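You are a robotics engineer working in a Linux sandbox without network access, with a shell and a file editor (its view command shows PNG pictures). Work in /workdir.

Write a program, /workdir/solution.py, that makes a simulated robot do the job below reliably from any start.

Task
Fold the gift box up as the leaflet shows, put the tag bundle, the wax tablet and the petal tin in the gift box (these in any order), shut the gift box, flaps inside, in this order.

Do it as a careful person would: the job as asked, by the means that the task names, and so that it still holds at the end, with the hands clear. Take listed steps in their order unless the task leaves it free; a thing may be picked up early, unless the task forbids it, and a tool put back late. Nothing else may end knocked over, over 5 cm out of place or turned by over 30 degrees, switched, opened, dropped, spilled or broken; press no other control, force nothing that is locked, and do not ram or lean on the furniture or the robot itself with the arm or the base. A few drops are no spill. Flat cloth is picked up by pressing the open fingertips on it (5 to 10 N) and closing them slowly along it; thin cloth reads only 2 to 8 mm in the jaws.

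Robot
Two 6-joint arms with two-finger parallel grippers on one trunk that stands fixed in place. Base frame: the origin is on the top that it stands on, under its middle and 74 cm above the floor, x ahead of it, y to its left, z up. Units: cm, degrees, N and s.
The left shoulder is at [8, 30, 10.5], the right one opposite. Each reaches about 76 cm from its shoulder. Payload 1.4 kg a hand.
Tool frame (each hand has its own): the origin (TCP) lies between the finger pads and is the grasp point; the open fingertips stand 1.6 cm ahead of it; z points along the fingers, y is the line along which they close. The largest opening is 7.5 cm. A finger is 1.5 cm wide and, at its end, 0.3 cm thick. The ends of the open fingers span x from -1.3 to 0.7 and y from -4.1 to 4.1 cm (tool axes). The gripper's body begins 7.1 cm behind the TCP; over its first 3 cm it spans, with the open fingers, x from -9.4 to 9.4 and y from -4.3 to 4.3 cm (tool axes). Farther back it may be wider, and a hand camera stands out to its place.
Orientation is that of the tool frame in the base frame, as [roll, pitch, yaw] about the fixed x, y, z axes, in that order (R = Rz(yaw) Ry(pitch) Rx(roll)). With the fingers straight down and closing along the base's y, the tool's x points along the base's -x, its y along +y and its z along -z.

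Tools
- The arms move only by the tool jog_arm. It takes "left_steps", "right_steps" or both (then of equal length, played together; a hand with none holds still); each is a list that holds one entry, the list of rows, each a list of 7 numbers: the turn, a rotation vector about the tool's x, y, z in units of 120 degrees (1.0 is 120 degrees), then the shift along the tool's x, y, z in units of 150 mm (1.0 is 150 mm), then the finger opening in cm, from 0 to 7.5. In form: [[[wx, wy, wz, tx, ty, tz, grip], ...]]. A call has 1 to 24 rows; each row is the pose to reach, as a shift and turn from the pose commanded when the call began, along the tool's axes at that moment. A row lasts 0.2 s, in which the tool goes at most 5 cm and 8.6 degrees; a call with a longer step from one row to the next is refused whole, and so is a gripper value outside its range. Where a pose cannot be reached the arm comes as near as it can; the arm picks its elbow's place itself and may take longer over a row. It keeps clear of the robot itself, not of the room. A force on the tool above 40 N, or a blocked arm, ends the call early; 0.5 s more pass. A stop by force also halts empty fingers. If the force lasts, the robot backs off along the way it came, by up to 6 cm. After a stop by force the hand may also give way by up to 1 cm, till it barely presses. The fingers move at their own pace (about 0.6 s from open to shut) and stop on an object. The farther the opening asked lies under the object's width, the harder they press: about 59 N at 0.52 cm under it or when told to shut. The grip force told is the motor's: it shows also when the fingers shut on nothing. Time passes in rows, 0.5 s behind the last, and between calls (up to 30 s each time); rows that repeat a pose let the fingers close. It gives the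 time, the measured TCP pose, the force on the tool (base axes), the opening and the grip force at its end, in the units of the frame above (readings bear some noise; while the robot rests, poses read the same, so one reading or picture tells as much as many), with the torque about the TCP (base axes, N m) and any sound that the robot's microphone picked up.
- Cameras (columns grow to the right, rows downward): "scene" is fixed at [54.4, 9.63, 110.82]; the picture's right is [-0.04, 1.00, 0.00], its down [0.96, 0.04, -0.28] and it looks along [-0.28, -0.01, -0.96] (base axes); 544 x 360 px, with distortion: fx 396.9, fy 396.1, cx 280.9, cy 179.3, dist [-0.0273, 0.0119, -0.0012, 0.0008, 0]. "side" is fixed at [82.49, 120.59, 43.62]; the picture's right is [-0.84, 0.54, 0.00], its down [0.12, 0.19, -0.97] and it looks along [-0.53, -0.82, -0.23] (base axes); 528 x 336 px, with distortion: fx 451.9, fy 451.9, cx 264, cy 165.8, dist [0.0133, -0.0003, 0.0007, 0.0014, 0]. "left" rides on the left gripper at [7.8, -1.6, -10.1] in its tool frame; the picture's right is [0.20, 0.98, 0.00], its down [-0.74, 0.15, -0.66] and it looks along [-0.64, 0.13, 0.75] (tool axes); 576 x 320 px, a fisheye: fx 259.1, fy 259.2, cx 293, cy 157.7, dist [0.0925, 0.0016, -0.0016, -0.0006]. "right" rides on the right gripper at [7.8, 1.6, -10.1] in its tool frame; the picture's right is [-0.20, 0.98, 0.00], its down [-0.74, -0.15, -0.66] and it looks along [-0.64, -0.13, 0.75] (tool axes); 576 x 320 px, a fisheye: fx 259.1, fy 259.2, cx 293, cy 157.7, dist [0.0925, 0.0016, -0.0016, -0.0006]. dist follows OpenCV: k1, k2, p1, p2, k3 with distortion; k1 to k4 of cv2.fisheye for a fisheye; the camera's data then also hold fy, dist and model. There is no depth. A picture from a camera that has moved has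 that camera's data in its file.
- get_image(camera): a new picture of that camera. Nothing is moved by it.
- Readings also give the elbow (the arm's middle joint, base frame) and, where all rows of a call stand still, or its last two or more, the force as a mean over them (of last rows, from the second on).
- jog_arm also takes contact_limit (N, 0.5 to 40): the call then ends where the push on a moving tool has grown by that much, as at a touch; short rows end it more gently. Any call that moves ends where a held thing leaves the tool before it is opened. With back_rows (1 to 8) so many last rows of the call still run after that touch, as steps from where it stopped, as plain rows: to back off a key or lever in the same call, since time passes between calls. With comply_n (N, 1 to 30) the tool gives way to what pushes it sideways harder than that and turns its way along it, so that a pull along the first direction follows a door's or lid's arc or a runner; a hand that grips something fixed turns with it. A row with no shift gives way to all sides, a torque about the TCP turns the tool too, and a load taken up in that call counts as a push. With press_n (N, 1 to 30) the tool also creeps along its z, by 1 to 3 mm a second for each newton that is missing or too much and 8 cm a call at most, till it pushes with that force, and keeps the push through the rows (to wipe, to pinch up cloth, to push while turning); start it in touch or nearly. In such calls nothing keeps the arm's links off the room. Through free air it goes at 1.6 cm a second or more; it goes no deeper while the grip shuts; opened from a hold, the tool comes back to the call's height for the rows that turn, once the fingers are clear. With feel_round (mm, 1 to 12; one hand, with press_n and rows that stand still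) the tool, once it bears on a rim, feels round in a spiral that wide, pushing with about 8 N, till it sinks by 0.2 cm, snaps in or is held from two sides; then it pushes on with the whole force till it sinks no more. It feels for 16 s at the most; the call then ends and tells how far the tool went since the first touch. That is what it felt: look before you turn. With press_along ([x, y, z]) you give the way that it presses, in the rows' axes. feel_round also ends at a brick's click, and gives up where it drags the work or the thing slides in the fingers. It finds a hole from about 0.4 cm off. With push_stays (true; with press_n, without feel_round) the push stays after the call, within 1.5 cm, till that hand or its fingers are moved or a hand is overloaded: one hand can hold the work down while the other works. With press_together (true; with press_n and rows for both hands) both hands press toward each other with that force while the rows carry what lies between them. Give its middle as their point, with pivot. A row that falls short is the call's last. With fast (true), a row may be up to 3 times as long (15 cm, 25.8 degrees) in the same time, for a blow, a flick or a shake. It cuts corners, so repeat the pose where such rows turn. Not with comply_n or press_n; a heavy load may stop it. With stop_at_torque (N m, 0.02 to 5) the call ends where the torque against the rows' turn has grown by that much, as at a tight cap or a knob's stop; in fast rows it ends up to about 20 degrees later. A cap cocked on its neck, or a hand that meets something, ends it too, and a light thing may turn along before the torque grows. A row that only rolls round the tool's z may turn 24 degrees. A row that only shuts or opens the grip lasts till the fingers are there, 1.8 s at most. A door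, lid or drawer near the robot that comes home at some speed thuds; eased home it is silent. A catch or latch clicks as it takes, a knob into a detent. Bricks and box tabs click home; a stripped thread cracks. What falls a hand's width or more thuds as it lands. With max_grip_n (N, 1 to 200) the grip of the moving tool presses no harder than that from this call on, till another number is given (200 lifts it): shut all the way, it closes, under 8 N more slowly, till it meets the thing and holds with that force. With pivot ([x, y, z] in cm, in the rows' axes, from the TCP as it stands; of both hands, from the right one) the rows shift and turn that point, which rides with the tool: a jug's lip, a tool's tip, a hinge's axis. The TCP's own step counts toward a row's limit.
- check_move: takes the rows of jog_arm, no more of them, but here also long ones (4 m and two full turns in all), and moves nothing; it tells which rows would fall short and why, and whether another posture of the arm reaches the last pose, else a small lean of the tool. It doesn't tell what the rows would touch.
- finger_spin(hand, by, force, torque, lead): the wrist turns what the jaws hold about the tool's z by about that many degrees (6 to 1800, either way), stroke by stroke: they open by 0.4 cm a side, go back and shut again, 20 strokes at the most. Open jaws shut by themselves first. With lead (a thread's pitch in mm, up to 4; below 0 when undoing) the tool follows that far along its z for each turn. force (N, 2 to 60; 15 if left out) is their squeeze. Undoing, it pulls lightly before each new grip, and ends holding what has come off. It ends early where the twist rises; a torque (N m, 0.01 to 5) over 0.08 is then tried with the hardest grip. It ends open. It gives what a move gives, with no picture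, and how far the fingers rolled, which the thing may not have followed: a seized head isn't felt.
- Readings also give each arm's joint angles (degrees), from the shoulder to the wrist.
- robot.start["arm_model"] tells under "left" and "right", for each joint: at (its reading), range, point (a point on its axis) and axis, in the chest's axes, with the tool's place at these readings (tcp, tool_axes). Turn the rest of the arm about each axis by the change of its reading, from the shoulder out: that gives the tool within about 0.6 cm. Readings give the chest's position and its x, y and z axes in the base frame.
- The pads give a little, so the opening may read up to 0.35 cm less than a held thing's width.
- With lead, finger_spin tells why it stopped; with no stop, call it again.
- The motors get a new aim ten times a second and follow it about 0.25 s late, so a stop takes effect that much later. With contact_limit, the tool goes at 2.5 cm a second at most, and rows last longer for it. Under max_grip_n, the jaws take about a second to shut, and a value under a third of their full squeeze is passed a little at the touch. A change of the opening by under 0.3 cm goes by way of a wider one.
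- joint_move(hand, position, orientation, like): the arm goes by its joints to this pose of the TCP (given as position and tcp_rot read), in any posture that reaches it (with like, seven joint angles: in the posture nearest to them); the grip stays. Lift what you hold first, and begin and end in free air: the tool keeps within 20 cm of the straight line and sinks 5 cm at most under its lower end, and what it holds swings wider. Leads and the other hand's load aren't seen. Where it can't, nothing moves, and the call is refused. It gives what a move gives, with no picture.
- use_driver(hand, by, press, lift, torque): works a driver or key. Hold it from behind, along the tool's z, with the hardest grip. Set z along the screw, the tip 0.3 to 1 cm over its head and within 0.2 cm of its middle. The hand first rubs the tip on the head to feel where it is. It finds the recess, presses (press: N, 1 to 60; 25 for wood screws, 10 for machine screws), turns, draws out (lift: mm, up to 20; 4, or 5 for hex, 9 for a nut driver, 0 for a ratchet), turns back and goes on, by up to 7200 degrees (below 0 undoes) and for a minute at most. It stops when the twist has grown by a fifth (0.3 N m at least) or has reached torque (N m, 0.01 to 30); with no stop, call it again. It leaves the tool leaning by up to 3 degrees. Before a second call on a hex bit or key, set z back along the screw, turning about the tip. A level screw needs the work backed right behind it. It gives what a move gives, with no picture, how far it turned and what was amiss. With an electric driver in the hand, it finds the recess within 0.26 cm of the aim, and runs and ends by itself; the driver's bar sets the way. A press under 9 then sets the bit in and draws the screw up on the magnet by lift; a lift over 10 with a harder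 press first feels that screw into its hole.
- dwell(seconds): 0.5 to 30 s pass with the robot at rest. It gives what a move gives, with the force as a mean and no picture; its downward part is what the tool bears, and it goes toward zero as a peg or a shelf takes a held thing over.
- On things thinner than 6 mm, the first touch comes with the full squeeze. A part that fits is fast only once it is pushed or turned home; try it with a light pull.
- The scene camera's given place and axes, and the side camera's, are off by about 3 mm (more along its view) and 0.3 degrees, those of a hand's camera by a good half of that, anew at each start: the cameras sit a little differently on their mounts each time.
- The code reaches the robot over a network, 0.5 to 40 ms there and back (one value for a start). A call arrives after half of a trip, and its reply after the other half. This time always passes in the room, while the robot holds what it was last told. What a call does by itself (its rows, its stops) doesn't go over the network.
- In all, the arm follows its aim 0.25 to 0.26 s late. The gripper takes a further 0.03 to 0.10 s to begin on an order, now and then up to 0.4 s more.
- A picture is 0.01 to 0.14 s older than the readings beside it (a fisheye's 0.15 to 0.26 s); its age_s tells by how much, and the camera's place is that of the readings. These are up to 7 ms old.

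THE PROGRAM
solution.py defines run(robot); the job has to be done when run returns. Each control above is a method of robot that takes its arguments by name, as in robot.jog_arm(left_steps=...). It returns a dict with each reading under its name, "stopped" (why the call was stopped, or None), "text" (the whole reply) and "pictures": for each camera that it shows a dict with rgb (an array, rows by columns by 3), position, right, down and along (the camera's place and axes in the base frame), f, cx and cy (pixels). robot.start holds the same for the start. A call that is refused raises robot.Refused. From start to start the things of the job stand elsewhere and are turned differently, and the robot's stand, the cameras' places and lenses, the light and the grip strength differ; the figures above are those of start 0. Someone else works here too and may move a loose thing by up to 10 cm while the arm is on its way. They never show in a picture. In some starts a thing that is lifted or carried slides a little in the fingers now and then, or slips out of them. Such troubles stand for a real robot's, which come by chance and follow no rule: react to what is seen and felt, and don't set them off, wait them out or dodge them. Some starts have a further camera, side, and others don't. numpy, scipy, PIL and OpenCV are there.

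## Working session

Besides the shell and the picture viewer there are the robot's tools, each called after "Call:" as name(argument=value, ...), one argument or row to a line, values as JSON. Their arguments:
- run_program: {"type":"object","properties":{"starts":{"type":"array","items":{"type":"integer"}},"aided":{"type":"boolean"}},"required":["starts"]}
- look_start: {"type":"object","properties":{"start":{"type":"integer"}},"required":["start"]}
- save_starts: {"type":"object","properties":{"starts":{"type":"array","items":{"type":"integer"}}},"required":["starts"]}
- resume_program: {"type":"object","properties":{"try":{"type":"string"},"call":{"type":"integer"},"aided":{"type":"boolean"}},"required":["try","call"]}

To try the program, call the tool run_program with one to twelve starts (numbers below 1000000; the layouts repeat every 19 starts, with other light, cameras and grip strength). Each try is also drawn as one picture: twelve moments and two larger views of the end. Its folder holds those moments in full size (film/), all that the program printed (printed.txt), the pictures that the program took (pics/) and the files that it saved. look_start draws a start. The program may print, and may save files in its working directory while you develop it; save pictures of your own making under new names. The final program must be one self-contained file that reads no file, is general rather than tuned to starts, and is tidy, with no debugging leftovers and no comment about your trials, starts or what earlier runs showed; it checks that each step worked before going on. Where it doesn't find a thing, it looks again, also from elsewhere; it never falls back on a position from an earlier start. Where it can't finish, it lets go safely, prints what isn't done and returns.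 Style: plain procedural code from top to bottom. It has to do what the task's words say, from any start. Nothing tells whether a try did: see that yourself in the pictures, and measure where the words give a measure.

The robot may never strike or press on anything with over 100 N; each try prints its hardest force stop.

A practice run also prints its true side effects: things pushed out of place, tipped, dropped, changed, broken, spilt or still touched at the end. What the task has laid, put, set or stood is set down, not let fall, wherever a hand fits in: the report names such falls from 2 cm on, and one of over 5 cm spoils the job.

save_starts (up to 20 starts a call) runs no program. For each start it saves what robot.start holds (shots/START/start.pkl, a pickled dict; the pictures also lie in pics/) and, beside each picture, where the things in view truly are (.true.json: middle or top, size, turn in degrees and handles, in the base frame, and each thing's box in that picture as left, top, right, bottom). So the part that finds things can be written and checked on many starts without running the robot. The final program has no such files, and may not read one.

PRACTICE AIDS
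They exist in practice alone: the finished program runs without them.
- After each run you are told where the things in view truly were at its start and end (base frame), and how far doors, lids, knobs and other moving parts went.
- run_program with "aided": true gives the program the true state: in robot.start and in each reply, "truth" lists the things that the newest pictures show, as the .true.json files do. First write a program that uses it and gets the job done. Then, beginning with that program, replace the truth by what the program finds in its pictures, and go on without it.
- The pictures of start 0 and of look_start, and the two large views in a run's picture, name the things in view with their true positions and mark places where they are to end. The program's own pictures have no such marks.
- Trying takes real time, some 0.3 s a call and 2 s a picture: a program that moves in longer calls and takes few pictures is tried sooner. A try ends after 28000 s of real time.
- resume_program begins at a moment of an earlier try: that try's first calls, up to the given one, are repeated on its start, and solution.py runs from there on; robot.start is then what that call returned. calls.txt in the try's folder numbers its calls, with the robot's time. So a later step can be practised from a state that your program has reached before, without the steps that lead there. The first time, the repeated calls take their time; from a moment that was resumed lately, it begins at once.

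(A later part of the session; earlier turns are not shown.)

```bash
cd /workdir && wc -l src/*.py && cat dev/mk.sh && cat dev/sum.sh && cat src/a_geom.py src/b_arm.py
```

```text
    98 src/a_geom.py
   264 src/b_arm.py
   361 src/c_see.py
   237 src/d_plan.py
    91 src/dbg.py
   179 src/e_track.py
   361 src/f_fold.py
   329 src/g_job.py
  1920 total
#!/bin/bash
# mk.sh experiment [run call]  -> solution.py (dev build); run+call embed the program state for resume_program
cd /workdir
cat src/[a-m]_*.py src/dbg.py dev/begin.py dev/$1.py > solution.py
if [ -n "$2" ]; then python3 - $2 $3 >> solution.py <<'PY'
import pickle,sys,glob,base64
L=pickle.load(open(sorted(glob.glob('runs/%s'%sys.argv[1]) or glob.glob('runs/%s*'%sys.argv[1]))[-1]+'/log.pkl','rb'))['log']
e=[e for e in L if e['n']==int(sys.argv[2])][0]
print("BLOB='%s'"%base64.b64encode(pickle.dumps({k:e[k] for k in ('arm','world','n')})).decode())
PY
else echo "BLOB=None" >> solution.py; fi
python3 -m py_compile solution.py
#!/bin/bash
# sum.sh RUNGLOB : compact log; V=1 adds the looks, V=2 all
P="after |FAILED|Not done|Done|short|stopped|leant|Traceback|Error|^cpu|  reach|UNSEEN|left the|heard"
[ "$V" = 1 ] && P="$P| see |share|rehearse|resync"; [ "$V" = 2 ] && P="."
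for r in "$@"; do for d in /workdir/runs/${r}*; do echo "== ${d##*/}"; grep -E "$P" $d/diag.txt | awk -v a=${A:-0} -v b=${B:-99999} '{if (match($0,/\[[0-9]+\] /)) n=substr($0,RSTART+1,RLENGTH-3)+0; if(n>=a&&n<=b)print}' | sed -E '/ see /!s/(FE|BE|S)[+-]=(8[0-9]|9[0-9]) ?//g; s/ FW=(8[7-9]|9[01]) WT=[78][0-9] IW=(9|10)[0-9]//; s/move the box within reach/move/; s/after //; s/ the / /g; s/([ (-])0\.([0-9])/\1.\2/g; s/  +/ /g' | cut -c1-${W:-140}; done; done
import functools
import itertools
import re

import cv2
import numpy as np
from scipy.spatial import cKDTree
from scipy.spatial.distance import cdist
from scipy.spatial.transform import Rotation

HANDS = ("left", "right")
SIDE = {"left": 1, "right": -1}
OTHER = {"left": "right", "right": "left"}
NEAR = {1: "left", -1: "right"}
UP = np.array([0.0, 0.0, 1.0])

WORLD = {}  # the robot, its last readings, the box's pose and folds, the things on the table
ARM = {}    # for each hand: its geometry, its calibration and what it was last told


class Unfinished(Exception):
    """What keeps the job from being done."""


# ---------------------------------------------------------------- geometry

def unit(v):
    v = np.asarray(v, float)
    return v / np.linalg.norm(v)


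def pose(R, p):
    T = np.zeros(np.broadcast_shapes(np.shape(R)[:-2], np.shape(p)[:-1]) + (4, 4))
    T[..., :3, :3], T[..., :3, 3], T[..., 3, 3] = R, p, 1
    return T


def shifted(p):
    return pose(np.eye(3), p)


def turn(axis, degrees):
    x, y, z = unit(axis)
    K = np.array([[0, -z, y], [z, 0, -x], [-y, x, 0]])
    angle = np.radians(degrees)[..., None, None]
    return np.eye(3) + np.sin(angle) * K + (1 - np.cos(angle)) * (K @ K)


def about(point, axis, degrees):
    R = turn(axis, degrees)
    return pose(R, point - R @ np.asarray(point, float))


def nudge(x):
    """A motion given as three shifts in cm and a rotation vector in degrees."""
    return pose(cv2.Rodrigues(np.radians(x[3:6]))[0], x[:3])


def on_table(x, y, yaw):
    return pose(turn(UP, yaw), [x, y, 0])


def yaw_of(T):
    return np.degrees(np.arctan2(T[1, 0], T[0, 0]))


def inverse(T):
    return np.linalg.inv(T)


def apply(T, points):
    """Points carried by a pose, or by each of a row of poses."""
    points = np.asarray(points, float)
    if points.ndim == 1:
        return T[..., :3, :3] @ points + T[..., :3, 3]
    return points @ np.swapaxes(T[..., :3, :3], -1, -2) + T[..., None, :3, 3]


def between(A, B):
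    D = inverse(A) @ B
    return np.concatenate([D[..., :3, 3], Rotation.from_matrix(D[..., :3, :3]).as_rotvec(degrees=True)], -1)


def heading(azimuth, dip=0.0):
    a, d = np.radians([azimuth, dip])
    return np.array([np.cos(a) * np.cos(d), np.sin(a) * np.cos(d), -np.sin(d)])


def facing(z, x):
    """The orientation whose z is z and whose x is as near x as can be."""
    z = unit(z)
    x = unit(x - z * (z @ x))
    return np.column_stack([x, np.cross(z, x), z])


def placed(R, at, point):
    """The pose of orientation R that has its own `point` at `at`."""
    return pose(R, np.asarray(at, float) - R @ np.asarray(point, float))

# ---------------------------------------------------------------- the arms

JOINTS = [0, 1, 3, 4, 5, 6]
STIFFNESS = np.radians([80, 80, 80, 10, 10, 10])         # N m per degree of lag
FRICTION = np.array([0.42, 0.9, 0.9, 0.75, 0.62, 0.58])  # degrees that a joint trails its aim
PLAY = 0.18                                              # degrees that a link trails its motor
DRAG = np.array([0, 0, 0, 0.7, 0, 0])                    # rows that it trails the others
SAG = np.array([0, 0.08, 0.28, 0.15, 0.15, 0])           # degrees per N m, unseen by the motors
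SQUARE = np.array([0.0, 0, 90, 90, 90, 0])               # the posture with every axis along one of the base's
LINK_MIDDLES = (np.eye(6) + np.eye(6, k=1))[:5] / 2
BORNE = np.triu(np.ones((6, 6))) * [0, 1.5, 1.0, 0.45, 0.4, 0.7]  # kg of each link that each joint bears
WIDE = 7.5
TIP = np.array([-0.1, 0.0, 1.6])


def set_up_arm(hand, start):
    model = start["arm_model"][hand]
    chest = pose(np.array(start["chest axes"]).T, start["chest position"])
    tool = pose(Rotation.from_matrix(np.array(model["tool_axes"]).T).as_matrix(), model["tcp"])
    ARM[hand] = arm = {
        "points": apply(chest, model["point"])[JOINTS],
        "axes": np.array([unit(chest[:3, :3] @ model["axis"][j]) for j in JOINTS]),
        "zero": np.array(model["at"])[JOINTS],
        "home": np.array(model["at"])[JOINTS],
        "range": np.maximum(np.array(model["range"])[JOINTS], [[-360], [-70], [-360], [-360], [-360], [-360]]),
        "tool": chest @ tool,
        "push": np.zeros(3),
        "lead": np.zeros(6),
        "slack": np.zeros(6),
        "grip": WIDE,
        "failed": [],
        "told": read_pose(hand),
    }
    tool, points, axes = chain(hand, SQUARE)
    points[:, 1] = points[0, 1]
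    arm.update(zero=SQUARE, tool=tool, points=points, axes=np.round(axes))
    arm["mount"] = inverse(read_pose(hand)) @ given_camera(start["pictures"][hand])
    arm["home load"] = weight_load(hand, arm["home"])
    arm["aim"] = read_joints(hand)
    set_errors(hand, np.zeros(15))


def link_motions(hand, q):
    """How each link of the ideal arm has moved from the square posture."""
    arm = ARM[hand]
    return list(itertools.accumulate(map(about, arm["points"], arm["axes"], np.moveaxis(q - arm["zero"], -1, 0)), np.matmul))


def chain(hand, q):
    """Tool pose, joint points and joint axes of the ideal arm."""
    arm, links = ARM[hand], link_motions(hand, q)
    return (links[-1] @ arm["tool"], np.stack([apply(T, point) for T, point in zip(links, arm["points"])], -2),
            np.stack([T[..., :3, :3] @ axis for T, axis in zip(links, arm["axes"])], -2))


def solve_chain(hand, T):
    """Joint angles of the ideal arm for the tool pose T. Out of reach, they lie beyond the joints' stops."""
    arm = ARM[hand]
    base, shoulder, elbow, bend, swivel, roll = arm["points"]
    wrist = np.r_[roll[:2], swivel[2]]
    upper, fore, short = (complex(v[2], v[0]) for v in (elbow - shoulder, bend - elbow, wrist - bend))
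    D = T @ inverse(arm["tool"])
    x, y, z = np.moveaxis(apply(D, wrist) - base, -1, 0)
    swung = np.degrees(np.arctan2(y, x))
    M = turn(UP, -swung) @ D[..., :3, :3]
    pitch = np.arctan2(M[..., 0, 2], M[..., 2, 2])
    span = z + 1j * np.hypot(x, y) - complex(*(shoulder - base)[[2, 0]]) - short * np.exp(1j * pitch)
    cosine = (np.abs(span) ** 2 - abs(upper) ** 2 - abs(fore) ** 2) / (2 * abs(upper * fore))
    third = np.where(cosine < 0.98, np.arccos(np.clip(cosine, -1, 1)), -2) - np.angle(fore / upper)
    second = np.angle(span / (upper + fore * np.exp(1j * third)))
    angles = np.stack([np.radians(swung), second, third, pitch - second - third,
                       -np.arcsin(np.clip(M[..., 1, 2], -1, 1)), np.arctan2(M[..., 1, 0], M[..., 1, 1])], -1)
    return SQUARE + np.degrees(angles) * np.sign(arm["axes"].sum(1))


def weight_load(hand, q):
    """Torque of the arm's own weight on each joint, N m."""
    T, points, axes = chain(hand, q)
    centres = np.concatenate([LINK_MIDDLES @ points, apply(T, [[-4, 0, -9]])], -2)
    moments = BORNE @ centres - BORNE.sum(1)[:, None] * points
    return 0.0981 * (moments[..., 0] * axes[..., 1] - moments[..., 1] * axes[..., 0])


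def set_errors(hand, errors):
    """errors: six joint offsets, the tool's shift in the home posture, and the camera's slip on its mount."""
    arm = ARM[hand]
    arm["errors"] = errors
    arm["shift"] = chain(hand, arm["home"])[0][:3, 3] - chain(hand, arm["home"] + errors[:6])[0][:3, 3] + errors[6:9]


def unseen(hand, q):
    arm = ARM[hand]
    return arm["errors"][:6] + arm["slack"] + SAG * (weight_load(hand, q) - arm["home load"])


def true_pose(hand, q):
    """Where the tool truly is when the motors read q."""
    return shifted(ARM[hand]["shift"]) @ chain(hand, q + unseen(hand, q))[0]


def joints_for(hand, T):
    """What the motors must read for the tool to be truly at T."""
    q = solve_chain(hand, shifted(-ARM[hand]["shift"]) @ T)
    return q - unseen(hand, q)


def room(hand, q):
    """Degrees from q to the nearest stop of a joint."""
    return np.minimum(q - ARM[hand]["range"][:, 0], ARM[hand]["range"][:, 1] - q).min(-1)


def read_pose(hand):
    readings = WORLD["readings"]
    R = Rotation.from_euler("xyz", readings[hand + "_tcp_rot"], degrees=True).as_matrix()
    return pose(R, readings[hand + "_position"])


def read_joints(hand):
    return solve_chain(hand, read_pose(hand))


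def where(hand):
    return true_pose(hand, read_joints(hand))


def aimed(hand):
    return true_pose(hand, ARM[hand]["aim"])


def note(reply):
    WORLD["readings"].update(reply)
    WORLD["clicks"] += str(reply.get("heard")).count("click")
    return reply


def fill_in(paths, step, spin, least=1):
    """Poses along straight lines through the given ones, `step` cm and `spin` degrees apart at most, and how far along each is."""
    paths = np.array(paths)
    gaps = np.array([between(path[:-1], path[1:]) for path in paths])
    sizes = np.maximum(np.linalg.norm(gaps[..., :3], axis=2) / step, np.linalg.norm(gaps[..., 3:], axis=2) / spin)
    counts = np.ceil(np.maximum(sizes.max(0), least) - 0.01).astype(int)
    parts = [(k, (i + 1) / count) for k, count in enumerate(counts) for i in range(count)]
    return [np.array([path[k] @ nudge(own[k] * t) for k, t in parts]) for path, own in zip(paths, gaps)], np.sum(parts, 1)


def levers(hand, q):
    """How far the fingertips go for a radian of each joint."""
    T, points, axes = chain(hand, q)
    return np.cross(axes, apply(T, TIP)[..., None, :] - points)


def lag_for(hand, qs, pushes):
    """How far the soft joints must be told beyond their places for the fingertips to push like that."""
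    return (levers(hand, qs) * np.asarray(pushes)[:, None]).sum(2) / 100 / STIFFNESS


def send(poses, grips, **options):
    """Tell both arms their poses and openings, row by row. Card that springs from the jaws stops a call; the rest is then sent again."""
    while len(grips[0]):
        poses, along = fill_in([[ARM[hand]["told"], *own] for hand, own in zip(HANDS, poses)], 4.5, 7.5)
        grips, steps, done = np.clip(grips, 0, WIDE)[:, np.ceil(along - 1.001).astype(int)], {}, 24
        for hand, own, grip in zip(HANDS, poses, grips):
            moves = between(ARM[hand]["told"], own[:done])
            steps[hand + "_steps"] = [np.c_[moves[:, 3:] / 120, moves[:, :3] / 15, grip[:done]].tolist()]
            ARM[hand]["told"] = own[:done][-1]
        reply = note(WORLD["robot"].jog_arm(**steps, **options))
        if reply["stopped"]:
            for hand in HANDS:
                ARM[hand]["told"] = read_pose(hand)
            sprung = re.search(r"in row (\d+).*left the tool", reply["text"])
            if not sprung:
                for hand in HANDS:
                    ARM[hand].update(aim=read_joints(hand), lead=np.zeros(6), push=np.zeros(3))
                return False
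            done = int(sprung[1]) - 1
        poses, grips = [own[done:] for own in poses], grips[:, done:]
    return all(float(miss) < 1.5 for miss in re.findall(r"short by ([\d.]+) cm", reply["text"]))


def play(rows, **options):
    """Run rows of joint angles, openings and pushes. Each joint is led by its friction and by the lag that gives the push."""
    count = len(next(iter(rows.values()))[0])
    poses, grips = ({hand: [ARM[hand][key]] * count for hand in HANDS} for key in ("told", "grip"))
    for hand, (qs, grips[hand], pushes) in rows.items():
        leads = [ARM[hand]["lead"]]
        for change in np.diff(qs, axis=0, prepend=[read_joints(hand)]):
            leads.append(np.clip(leads[-1] + 6 * change, -FRICTION, FRICTION))
        poses[hand] = chain(hand, qs + leads[1:] + lag_for(hand, qs, pushes) + DRAG * np.diff(qs, axis=0, append=qs[-1:]))[0]
        ARM[hand].update(aim=qs[-1], lead=leads[-1], push=pushes[-1], grip=grips[hand][-1])
    return send(list(poses.values()), list(grips.values()), **options)


def stop(T, grip, push=(0, 0, 0), step=2.0, **more):
    """A point of a hand's path: its pose, its opening, the force it exerts, and the cm a row on the way there."""
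    return {"pose": T, "grip": grip, "push": np.array(push, float), "step": step, **more}


def here(hand):
    return stop(aimed(hand), ARM[hand]["grip"], ARM[hand]["push"])


def follow(paths, rest=0, **options):
    """Move hands together in straight lines through the stops of their paths."""
    poses, grips, pushes, steps = (np.array([[point[key] for point in [here(hand)] + path] for hand, path in paths.items()])
                                   for key in ("pose", "grip", "push", "step"))
    ramps = np.maximum(1, np.linalg.norm(np.diff(pushes, axis=1), axis=2).max(0) / 5)
    poses, along = fill_in(poses, steps[:, 1:], 5, ramps)
    keep, marks, rows = np.minimum(np.arange(len(along) + rest), len(along) - 1), np.arange(grips.shape[1]), {}
    for k, hand in enumerate(paths):
        qs = joints_for(hand, poses[k][keep])
        if room(hand, qs).min() < 0:
            return False
        rows[hand] = (qs, np.interp(along[keep], marks, grips[k]),
                      np.array([np.interp(along[keep], marks, part) for part in pushes[k].T]).T)
    return play(rows, **options)


def missing_push(hand):
    """The force that would bring the fingertips from where they are to where they should be."""
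    arms = levers(hand, ARM[hand]["aim"])
    softness = arms.T @ (arms / STIFFNESS[:, None]) * np.radians(0.01) + 0.08 * np.eye(3)
    return np.linalg.solve(softness, apply(aimed(hand), TIP) - apply(where(hand), TIP))


def holds(hand, width):
    return width[0] < WORLD["readings"][hand + "_width"] < width[1]


def work(paths, **options):
    """Run paths side by side. A stop of the first may ask to `rest` some rows, `wait` some seconds, `insist` with up to so many N,
    be made only `unless` so many clicks were heard, or check the `width` that the jaws hold. False if cut short or that check fails."""
    worker, first = next(iter(paths)), 0
    extra = {hand: np.zeros(3) for hand in paths}
    for last, point in enumerate(paths[worker], 1):
        if WORLD["clicks"] >= point.get("unless", np.inf):
            first = last
        if first == last or last < len(paths[worker]) and not {"rest", "insist"} & set(point):
            continue
        most = point.get("insist", 0)
        extra = {hand: more * most / max(most, np.linalg.norm(more), 1) for hand, more in extra.items()}
        parts = {hand: [dict(each, push=each["push"] + extra[hand]) for each in paths[hand][first:last]] for hand in paths}
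        done = follow(parts, point.get("rest", 0), **options)
        tell("  %d" % last, *paths)  # DEV
        if not done or not holds(worker, point.get("width", (-9, 99))):
            return False
        if "wait" in point:
            note(WORLD["robot"].dwell(seconds=point["wait"]))
        extra = {hand: (more + missing_push(hand)) * (most > 0) for hand, more in extra.items()}
        first = last
    return True


def swing(hand, way, grip, rest=1):
    """Move a hand by its joints through the postures of `way`."""
    way = np.array([ARM[hand]["aim"], *way])
    fine = np.vstack([np.linspace(a, b, 9) for a, b in zip(way, way[1:])])
    poses = chain(hand, fine)[0]
    gaps = between(poses[:-1], poses[1:])
    rows = np.r_[0, np.cumsum(np.maximum(np.linalg.norm(gaps[:, :3], axis=1) / 3, np.linalg.norm(gaps[:, 3:], axis=1) / 5.5))]
    count = int(rows[-1]) + 1
    times = np.r_[0.4, np.arange(1, count), count - 0.4, [count] * (rest + 1)] * rows[-1] / count
    qs = np.array([np.interp(times, rows, joint) for joint in fine.T]).T
    return play({hand: (qs, np.full(len(qs), float(grip)), np.zeros((len(qs), 3)))})
```

```bash
cd /workdir && cat src/f_fold.py
```

```text
# ---------------------------------------------------------------- ways to fold
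# Each of the ways_to_... yields alternatives: for the working hand and then the other, a list of (cost, path) options.

FRONT_WALL = ["inner", "top", "front", ("front ear", 1), ("front ear", -1)]


def at_box(R, place, grip=0.0, push=(0, 0, 0), step=2.0, point=TIP, **more):
    """A stop given in the box's frame."""
    return stop(WORLD["box"] @ placed(R, place, point), grip, WORLD["box"][:3, :3] @ push, step, **more)


def beside(point, shift, grip=None, **more):
    """A stop without push, shifted along the box's axes from another."""
    T = shifted(WORLD["box"][:3, :3] @ shift) @ point["pose"]
    return stop(T, point["grip"] if grip is None else grip, **more)


def nearest_first(place):
    """The hands in the order of their distance from a place."""
    return sorted(HANDS, key=lambda hand: np.linalg.norm((place - ARM[hand]["points"][0])[:2]))


def across(s, lean, pitch=0.0):
    """The fingers down and closing along the box's x, the camera toward side s, leaning to that side and pitched forward."""
    return turn([0, 1, 0], pitch) @ facing(heading(-90 * s, 90 - lean), heading(90 * s))


def leanings(hand, place, dips=(75, 62, 50)):
    """Orientations in the box's frame round the one that comes naturally to a hand at that place."""
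    away = np.asarray(place, float)[:2] - apply(inverse(WORLD["box"]), ARM[hand]["points"][0])[:2]
    azimuth = np.degrees(np.arctan2(away[1], away[0]))
    return [facing(heading(azimuth + swerve, dip), heading(azimuth + swerve, dip + 90)) @ turn(UP, roll)
            for dip in dips for swerve in (-80, -40, 0, 40, 80) for roll in (-110, -80, -45, 0, 45, 80, 110)]


def rest_stop(hand, swung=0, posture=(-15, 0, -5, 0, 0)):
    """Where a hand waits, raised and swung inward by so many degrees."""
    return stop(true_pose(hand, ARM[hand]["home"] + [swung, *posture]), ARM[hand]["grip"])


def resting(hand):
    return [(0, [rest_stop(hand)]), (0.4, [rest_stop(hand, -20)])]


def overhang(place):
    """How far a place on the box lies beyond the table's edge."""
    return apply(inverse(WORLD["table"]) @ WORLD["box"], [*place, 0])[0]


def stands_safely():
    return max(map(overhang, PANELS["floor"][3])) < 3.5


def holding(hand, places, folds):
    """Options for pressing the card on the table with the shut fingertips while the box goes through folds."""
    flat = ["floor", "back", "lid"] if WORLD["folds"]["back"] < 10 else ["floor"]
    now, later = box_shape(touched=flat), swept(folds, flat)
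    for place in places:
        if overhang(place) < -0.8:
            for R in leanings(hand, place):
                yield 0.0, [at_box(R, [*place, 7], shape=now), at_box(R, [*place, CARD + 0.1], step=1.0, shape=now),
                            at_box(R, [*place, CARD], push=-22 * UP, shape=later)]


def stages(*folds):
    """The box's folds in small steps through the given changes."""
    marks = list(itertools.accumulate(folds, lambda done, more: {**done, **more}, initial=WORLD["folds"]))[1:]
    steps = marks[:1]
    for a, b in zip(marks, marks[1:]):
        count = 1 + int(sum(abs(b[name] - a[name]) for name in b) / 21)
        steps += [{name: a[name] * (1 - t) + b[name] * t for name in b} for t in np.linspace(0, 1, count + 1)[1:]]
    return steps


def on_the_way(goal, count):
    """Poses of the box from where it stands to a goal."""
    return [WORLD["box"] @ nudge(between(WORLD["box"], goal) * t) for t in np.linspace(0, 1, count + 1)]


def ways_to_drag(goal):
    """Both hands press on the flat blank and slide it; they go a little farther, since the fingertips creep on it."""
    options = {hand: [] for hand in HANDS}
    shape = box_shape(touched=[name for name, T in panel_poses(WORLD["folds"]).items() if T[2, 2] > 0.98])
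    for hand, (x, y) in itertools.product(HANDS, ((-1, 7.5), (-4.5, 7.5), (-2, 3.5), (-15, 7.5))):
        place = [x, y * SIDE[hand], CARD]
        tips = [apply(box, place) for box in on_the_way(goal, 3)]
        tips[-1] += 0.08 * (tips[-1] - tips[0])
        push = 3.5 * unit(tips[-1] - tips[0]) - 11 * UP
        for R in leanings(hand, place, (80, 65)):
            poses = [placed(WORLD["box"][:3, :3] @ R, tip, TIP) for tip in tips]
            path = [stop(poses[0], 0, step=1.0, shape=shape), stop(poses[0], 0, push * UP, rest=0)] + [stop(T, 0, push, 0.7) for T in poses[1:]]
            path += [stop(poses[-1], 0, push, insist=2), stop(poses[-1], 0, push, insist=2), stop(poses[-1], 0, push * UP), stop(poses[-1], 0)]
            options[hand].append(((7.5 - y - x) / 12, [beside(path[0], 5 * UP), *path, beside(path[-1], 5 * UP)]))
    yield options


def ways_to_raise_side(s):
    """A fingertip goes under the side where it overhangs the table, and bends it up and well over."""
    folds = stages({}, {("side", s): 140})
    arc = [(FLANK + 3.2 * heading(angle)[0], CARD / 2 + 3.2 * heading(angle)[1], inward, down, 0.5) for angle, inward, down in
           ((0, 0, -1), (30, 1, -2), (60, 2, -1.5), (90, 3, 0), (115, 3, 1.5), (135, 3, 4), (142, 5, 7), (110, 0, 0), (80, 0, 0))]
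    way = [(15, 6, 0, 0, 2), (15, -2.8, 0, 0, 1.5), (12.3, -2.8, 0, 0, 1), *arc, (11.5, 3.3, 0, 0, 1), (11.5, 7, 0, 0, 2)]
    for hand in (NEAR[s], NEAR[-s]) if overhang((3.0, 14 * s)) > 0 else ():
        options = []
        for swerve, dip in itertools.product((-40, -20, 0, 20, 40), (35, 45, 52)):
            R = facing(heading((swerve - 90) * s, dip), heading(180))
            path = [at_box(R, [4.4 + min(z, 0) * R[0, 2] / R[2, 2], y * s, z], 0, [0, -inward * s, -down], step) for y, z, inward, down, step in way]
            for point in path[3:8]:
                point.update(insist=4)
            path[9].update(rest=1, wait=30)
            options.append((abs(swerve) / 40 + abs(dip - 45) / 25, path))
        yield {hand: options, OTHER[hand]: holding(OTHER[hand], [(-1, -4 * s), (-4, -4 * s)], folds)}


def twisting(name, marks, grips, seconds):
    """Options for gripping a panel and carrying it through the folds of `marks`, holding the last but one for some seconds.
    A grip is a cost, a place on the flat blank and the fingers' heading there."""
    folds, peak = stages(*marks), len(stages(*marks[:-1])) - 1
    poses = [WORLD["box"] @ panel_poses(each)[name] for each in folds]
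    shapes = [box_shape(each, [name]) for each in folds]
    options, back, card = [], shifted([0, 0, -4.5]), (0.08, 0.6)
    for (cost, place, azimuth), flip in itertools.product(grips, (90, -90)):
        grip = placed(facing(heading(azimuth), heading(azimuth + flip)), [*place, CARD / 2], TIP)
        held = [stop(T @ grip, 0.0, step=1.0, shape=shape) for T, shape in zip(poses, shapes)]
        before = [dict(held[0], pose=held[0]["pose"] @ back, grip=4.0), dict(held[0], grip=4.0, rest=1)]
        after = [dict(held[-1], grip=2.0, rest=1), dict(held[-1], pose=held[-1]["pose"] @ back, grip=2.0)]
        held[0].update(rest=2, width=card)
        held[peak].update(rest=2, width=card, wait=seconds)
        held[-1].update(rest=0)
        options.append((cost, before + held + after))
    return options


def ways_to_turn_ear(name):
    """A hand grips the ear from above and turns it well past square."""
    s, end = name[1], 1 if name[0] == "front ear" else -1
    for first, hand in itertools.product((0, 22), (NEAR[s], NEAR[-s])):
        marks = [{name: max(first, WORLD["folds"][name])}, {name: 140}, {name: 82}]
        grips = [((first + abs(slant)) / 100, (end * x, 11.2 * s), slant - 90 * s) for x in (8.5, 9.1) for slant in range(-45, 46, 15)]
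        places = [(x, y * SIDE[hand]) for x, y in ((0, -5.5), (-3, -5.5), (-9, -5.5), (-15, -5.5), (-19, 0))]
        yield {hand: twisting(name, marks, grips, 15), OTHER[hand]: holding(OTHER[hand], places, stages(*marks))}


def ways_to_raise_front():
    """A finger slips under the overhanging front from the side and swings it upright."""
    folds = stages({}, {"front": 92})
    for hand in nearest_first(WORLD["box"][:3, 3]) if overhang((FRONT, 0)) > 0 else ():
        s, options, knuckle = SIDE[hand], [], np.array([0, 0, -1.6])
        for swerve, dip in itertools.product((0, 15, -15, 30), (30, 40)):
            R = facing(heading((swerve - 90) * s, dip), heading(180))
            path = []
            for angle, y, force in ((-5, 13.5, 0), (-5, 8.75, 0), (0, 8.75, 0), (15, 8.75, 1), (30, 8.75, 2), (45, 8.75, 2), (60, 8.75, 2),
                                    (75, 8.75, 2), (86, 8.75, 2), (94, 8.75, 2), (60, 8.75, 0), (30, 8.75, 0), (30, 13.5, 0)):
                T = panel_poses({"front": angle})["front"]
                under = apply(T, [13.3, y * s, -np.interp(angle, [0, 45, 90], [1.7, 1.4, 0.6])])
                path.append(at_box(R, under, 0, force * T[:3, 2], 0.8 if path else 2, knuckle, **({"insist": 5} if force else {})))
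            path[9].update(wait=10)
            above = at_box(R, [13.3, 13.5 * s, 8], point=knuckle)
            options.append((abs(swerve) / 60, [above, *path, above]))
        yield {hand: options, OTHER[hand]: holding(OTHER[hand], [(0.3, -4 * s), (-0.7, -4 * s)], folds)}


def ways_to_crease_top():
    """A hand grips the inner wall from above and tips it over the front wall's upper creases."""
    for total, front in ((85, 68), (80, 65), (75, 60)):
        marks = [{"front": 86, "top": 2, "inner": 2}, {"front": 92, "top": 40, "inner": 10},
                 {"front": front, "top": total - 10, "inner": 10}, {"front": 58, "top": total / 2, "inner": 3}]
        folds, count = stages(*marks), len(stages(*marks[:-1]))
        out = apply(panel_poses(WORLD["folds"])["inner"], [15.5, 0, 0])[0] - apply(panel_poses(folds[0])["inner"], [12.6, 0, 0])[0] - 1.3
        for hand in HANDS:
            s, options = SIDE[hand], []
            grips = [(abs(slant) / 100 + (85 - total) / 20, (12.6, y * s), 180 + slant * s) for slant in (-15, 0, 15, 30, 45) for y in (2, 5)]
            for cost, path in twisting("inner", marks, grips, 20):
                for point in path[3:2 + count]:
                    point.update(push=-6 * UP, insist=2)
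                entry = [beside(point, [out, 0, 0], 6.0, step=1.0, shape=point["shape"]) for point in path[:2]]
                options.append((cost, [*entry, dict(path[1], grip=2.0), *path[2:]]))
            yield {hand: options, OTHER[hand]: holding(OTHER[hand], [(-3, -4 * s), (-1, -4 * s), (-2, -6 * s)], folds)}


def ways_to_roll_wall():
    """One fingertip draws the inner wall over and down; the jaws then pinch both walls, and slide down them to push the tabs home."""
    folds = stages({}, {"front": 90, "top": 70}, {"top": 90, "inner": 90})
    shape = box_shape(touched=FRONT_WALL)
    top, inner = WORLD["folds"]["top"], WORLD["folds"]["inner"]
    spots = [apply(panel_poses({"front": front, "top": top + more, "inner": inner})["inner"], [13.8, 0, 0])[::2]
             for front, more in ((WORLD["folds"]["front"], 0), (62, 3), (80, 8), (90, 20))]
    way = [(spots[0][0] + 1.2, 10, 5, 0, 0), (*spots[0] + [1.2, 0.2], 5, 0, 0), (*spots[1], 5, 1, 0), (*spots[2], 5, 2, 0), (*spots[3], 5, 3, 2),
           (2.6, min(4.9, spots[3][1]), 5, 2, 6)]
    if top + inner > 100:
        x, _, z = apply(panel_poses(WORLD["folds"])["front"], [9.6, 0, 0])
        way = [(x - 4.8, 10, WIDE, 0, 0), (x - 4.8, max(z, 1), WIDE, 0, 0), (1.5, 2.8, 7, 2, 0), (-0.4, 3.4, 7, 4, 0), (0.2, 3.9, 6.4, 4, 0)]
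    way += [(2.7, 3.8, 4.6, 0, 8), (3.0, 2.8, 3.7, 0, 9), (3.6, 1.9, 3.0, 0, 9), (4.2, 1.4, 2.3, 0, 6), (4.7, 1.1, 1.7, 0, 3)]
    pinch = [(5.9, 1.2, 0.2, 0), (5.5, 1.2, 0.2, 0), (6.3, 1.2, 0.2, 0), (5.9, 1.2, 0.87, 0), (5.9, 0.7, 0.87, 12),
             (6.1, 0.5, 0.87, 18), (5.9, 0.6, 0.87, 0)]
    again = [(4.7, 1.1, 3.6, 0), (5.6, 1.1, 1.8, 0)] + pinch
    for hand in nearest_first(WORLD["box"][:3, 3]):
        s, options = SIDE[hand], []
        for lean, y in itertools.product((0, 12, 24, 36), (0, 2)):
            R = across(s, lean)
            path = [at_box(R, [x, y * s, z], grip, [-back, 0, -down], 0.8, TIP - R[0] * grip / 2, shape=shape) for x, z, grip, back, down in way]
            for point in path[3:]:
                point.update(insist=6)
            path += [at_box(R, [x, y * s, z], grip, -down * UP, rest=1, width=(0.6, 2.2)) for x, z, grip, down in pinch]
            path += 2 * [at_box(R, [x, y * s, z], grip, -down * UP, rest=1, unless=2) for x, z, grip, down in again]
            path += [at_box(R, [5.9, y * s, 1.3], 3.0, rest=1, shape=shape), at_box(R, [5.9, y * s, 9], 3.0)]
            options.append((lean / 100 + y / 10, path))
        yield {hand: options, OTHER[hand]: holding(OTHER[hand], [(-3, -2 * s), (-3, -5 * s), (-1.5, -5 * s)], folds)}


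def handling(motions):
    """Options for gripping the double front wall and taking the tray through a motion: a cost, and poses with a downward push."""
    shape = box_shape(touched=FRONT_WALL)
    for (cost, motion), s, lean, y in itertools.product(motions, (1, -1), (0, 15, 30, 45), (0, 4)):
        grip = placed(across(s, lean), [5.9, y * s, 2.3], TIP)
        held = [stop(box @ grip, 0.3, -down * UP, 1.2) for box, down in motion]
        for point in (held[0], held[-1]):
            point.update(rest=2, width=(0.6, 1.5))
        before = [beside(held[0], 6 * UP, 3.0, shape=shape), beside(held[0], 0 * UP, 2.2, step=1.0, rest=1, shape=shape)]
        yield cost + lean / 100 + y / 10, before + held + [beside(held[-1], 0 * UP, 2.8, rest=2), beside(held[-1], 6 * UP, 2.8, step=1.2)]


def ways_to_carry(goal):
    boxes = on_the_way(goal, 4)
    motion = [(box, 0) for box in [boxes[0], *(shifted(0.4 * UP) @ box for box in boxes), goal]]
    for hand in nearest_first(apply(goal, [FRONT, 0, 0])):
        yield {hand: handling([(0, motion)]), OTHER[hand]: resting(OTHER[hand])}


def ways_to_raise_back():
    """The tray is tipped over on its back wall, which the table holds flat."""
    motions = []
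    for top, ahead in itertools.product((90, 80, 70), (0, 3, 6)):
        angles = top * np.array([0, 0.15, 0.35, 0.55, 0.8, 1, 0.8, 0.55, 0.35, 0.15, 0])
        motion = [(WORLD["box"] @ shifted([ahead * angle / 90, 0, 0]) @ about([-FRONT, 0, CARD / 2], [0, -1, 0], angle), down)
                  for angle, down in zip(angles, (0, 6, 10, 10, 10, 10, 3, 0, 0, 0, 0))]
        motions.append(((90 - top) / 12 + ahead / 10, motion))
    for hand in HANDS:
        options = list(handling(motions))
        for _, path in options:
            path[7].update(rest=1, wait=30)
        yield {hand: options, OTHER[hand]: resting(OTHER[hand])}


def floor_places(y):
    return [(3, y), (0.5, y), (-2.5, y)]


def ways_to_turn_wing(s):
    """A hand grips the wing from the flap's end and turns it as far as it goes."""
    name = ("wing", s)
    for hand in nearest_first(apply(WORLD["box"], [-18, 10 * s, 0])):
        options = []
        for first in (20, 32):
            marks = [{name: max(first, WORLD["folds"][name])}, {name: 143}, {name: 88}]
            options += twisting(name, marks, [(first / 100, (-18, 10.9 * s), -slant * s) for slant in (8, 15, 21, 26)], 30)
        yield {hand: options, OTHER[hand]: holding(OTHER[hand], floor_places(-3 * s), stages(*marks))}


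def ways_to_turn_flap():
    """A hand grips the flap by its edge and turns it over while it lowers the lid."""
    back, lid = WORLD["folds"]["back"], WORLD["folds"]["lid"]
    for share, hand in itertools.product((0.75, 0.5, 0.25), nearest_first(apply(WORLD["box"], [-18, 0, 0]))):
        marks = [{"flap": max(20, WORLD["folds"]["flap"])}, {"flap": 126, "back": back * share, "lid": lid * share},
                 {"flap": 72, "back": back * 0.9, "lid": lid}]
        grips = [(abs(slant) / 100 + abs(y) / 20 + 1.5 - 2 * share, (-23.2, y), slant) for slant in range(-45, 46, 15) for y in (-4, 0, 4)]
        yield {hand: twisting("flap", marks, grips, 8), OTHER[hand]: holding(OTHER[hand], floor_places(3) + floor_places(-3), stages(*marks))}


# Shutting, row by row. The hand on the lid: the back wall's and the lid's angle, its opening, its push ahead and down.
# The hand in front: its place ahead and up, its push back and down. Last, what is done at that stop.
PLOUGHING = [(50, 0, 0, 0.5, 0, 6.6, 2.7, 0.5, 0, {"rest": 0}),
             (65, 1, 0, 1, 1, 6.6, 2.7, 1, 0, {"insist": 2}),
             (78, 2, 0.8, 2, 1.5, 6.6, 2.7, 1.5, 0, {"insist": 2}),
             (90, 4, 1.6, 3, 2, 6.6, 2.7, 2.5, 0, {"insist": 3}),
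             (90, 14, 2.4, 4.5, 2.5, 6.6, 2.7, 4, 0, {"insist": 4}),
             (90, 28, 3.2, 4.5, 3.5, 6.6, 2.7, 4, 0, {"insist": 5}),
             (90, 45, 4.2, 4.5, 4, 6.6, 2.7, 4, 0, {"insist": 5}),
             (90, 55, 5.5, 4.5, 4, 6.6, 2.7, 4, 0, {"insist": 5}),
             (90, 60, 6.8, 4, 4, 6.6, 2.7, 4, 0, {"insist": 5}),
             (90, 60, 6.8, 0.5, 4, 6.6, 2.7, 0, 0, {}),
             (90, 60, 6.6, 0.5, 4, 9, 3.5, 0, 0, {}),
             (90, 60, 6.6, 0.5, 4, 9, 9, 0, 0, {"insist": 3})]
TUCKING = [(90, 60, 6.6, 0.5, 4, 8.5, 6.3, 0, 0, {"insist": 3}),
           (90, 60, 6.6, 0.5, 4, 6.6, 6.3, 0, 0, {"insist": 3}),
           (90, 60, 6.6, 1.5, 4, 5.4, 6.2, 3, 0, {"insist": 3}),
           (90, 62, 6.6, 3, 5, 4.4, 5.8, 5, 0, {"insist": 3}),
           (90, 68, 6.6, 3, 7, 4.5, 4.8, 5, 1, {"insist": 3}),
           (90, 76, 6.6, 3, 12, 4.6, 4.7, 5, 1, {"insist": 3}),
           (90, 84, 6.6, 3, 17, 4.8, 4.7, 4, 1, {"insist": 3}),
           (90, 88, 6.6, 3, 19, 5.0, 4.8, 3, 0, {"insist": 3}),
           (90, 88, 6.6, 3, 7, 5.0, 4.8, 3, 0, {}),
           (90, 88, 6.6, 0.5, 6, 7.5, 5.5, 0, 0, {}),
           (90, 88, 6.6, 0.5, 5, 9, 9, 0, 0, {"rest": 2})]
LIFTING = [(90, 56, 6.6, 0.5, 0, 9, 9, 0, 0, {"rest": 2})]
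PRESSING = [(90, 92, 6.6, 0.5, 12, 9, 9, 0, 0, {"rest": 1, "wait": 30}),
            (90, 92, 6.6, 0, 0, 9, 9, 0, 0, {}),
            (84, 75, 7.5, 0, 0, 9, 9, 0, 0, {})]


def on_lid(stance, back, lid, along, off, grip=0.0, push=(0, 0, 0), **more):
    R = across(*stance, -np.interp(back + lid, [45, 80, 150, 180], [52, 33, 33, 13]))
    spot = apply(panel_poses({"back": back, "lid": lid})["lid"], [-10.55 - along, 0, -off])
    return at_box(R, spot, grip, push, 0.8, TIP + [0, np.sign(R[0, 1]) * (grip / 2 + 0.15), 0], stance=stance, **more)


def lid_path(stance, rows, bent=0.0):
    """One fingertip ploughs the lid over till the other stands behind the back wall.
    A lid that is soft from being bent is pushed near its crease, so that the back wall rises first."""
    return [on_lid(stance, back, max(lid, min(60, bent + lid / 4)), np.interp(lid, [28, 60], [np.interp(bent, [8, 30], [6, 1.5]), 6]), 0,
                   grip, [ahead, 0, -down], **more) for back, lid, grip, ahead, down, *_, more in rows]


def in_front(stance, x, z, back=0.0, down=0.0):
    return at_box(across(*stance, 22), [x, 0, z], 0, [-back, 0, -down], 1.0, stance=stance)


def front_path(stance, rows):
    return [in_front(stance, *row[5:9]) for row in rows]


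def ways_to_shut():
    """One hand brings the lid over, while the other backs the front wall, tucks the flap in and presses the lid home."""
    back, lid = WORLD["folds"]["back"], WORLD["folds"]["lid"]
    rows = [(max(back, first), *row) for first, *row in PLOUGHING] + TUCKING + PRESSING
    behind, ahead = [], []
    for stance in itertools.product((1, -1), (0, 15, 30)):
        path = [on_lid(stance, back, lid, along, off) for along, off in ((13, 3.5), (12, 3.5), (11, 3.3), (8, 1.5))] + lid_path(stance, rows, lid)
        path[0].update(shape=box_shape())
        behind.append((stance[1] / 40, path))
        ahead.append((stance[1] / 40, [in_front(stance, x, z) for x, z in ((9, 8), (8, 2.7), (6.6, 2.7), (6.6, 2.7))] + front_path(stance, rows)))
    for hand in nearest_first(apply(WORLD["box"], [-18, 0, 0])) if stands_safely() else ():
        yield {hand: behind, OTHER[hand]: ahead}


def ways_to_put(name, goals):
    """A hand grips a thing across its width, carries it round its own base, no higher than it must, and sets it down at one of the goals."""
    start, (length, width, _), shape = WORLD["things"][name], THINGS[name], box_shape(touched=["floor"])
    for hand in nearest_first(start[:3, 3]):
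        base, options = complex(*ARM[hand]["points"][0][:2]), []

        def polar(T):
            away = complex(*T[:2, 3]) - base
            return np.array([abs(away), np.angle(away, deg=True), (yaw_of(T) - np.angle(away, deg=True)) % 360])

        for (cost, goal), flip, end, lean in itertools.product(goals, range(0, 360, 180 if length > width else 45), (0, 180), (0, 15, -12, 30, -24, 45)):
            first, last = start @ on_table(0, 0, flip), goal @ on_table(0, 0, end)
            way = [on_table(base.real, base.imag, swung) @ on_table(radius, 0, rolled) for radius, swung, rolled in np.linspace(polar(first), polar(last), 9)]
            above = [shifted(np.interp(shape[0].query(T[:3, 3] + HEIGHT * UP)[0], [9, 13], [5.3, 2.6]) * UP) @ T for T in way]
            R = facing(heading(180, 90 - lean), heading(0))
            grip = placed(R, [0, 0, 0.4 + 0.6 * abs(R[2, 2]) + 0.8 * abs(R[2, 0])], [-0.25, 0, 1.0])
            gripped = {"rest": 2, "width": (width - 0.6, width + 0.4)}
            path = [stop(shifted(6 * UP) @ first @ grip, WIDE, thing=name), stop(first @ grip, min(WIDE, width + 2.5), step=1.0, rest=1),
                    dict(stop(first @ grip, 0, **gripped), rest=7), *(stop(T @ grip, 0, load=T) for T in above),
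                    stop(shifted(0.8 * UP) @ last @ grip, 0, step=1.0), stop(last @ grip, 0, -2 * UP, 0.4, **gripped),
                    stop(last @ grip, width + 0.5, rest=2), stop(shifted(7 * UP) @ last @ grip, width + 0.5, step=1.0)]
            path[-5].update(gripped)
            options.append((cost + abs(lean) / 50 + np.abs(polar(first) - polar(last))[2] / 600, [dict(point, shape=shape) for point in path]))
        yield {hand: options, OTHER[hand]: resting(OTHER[hand])}
```

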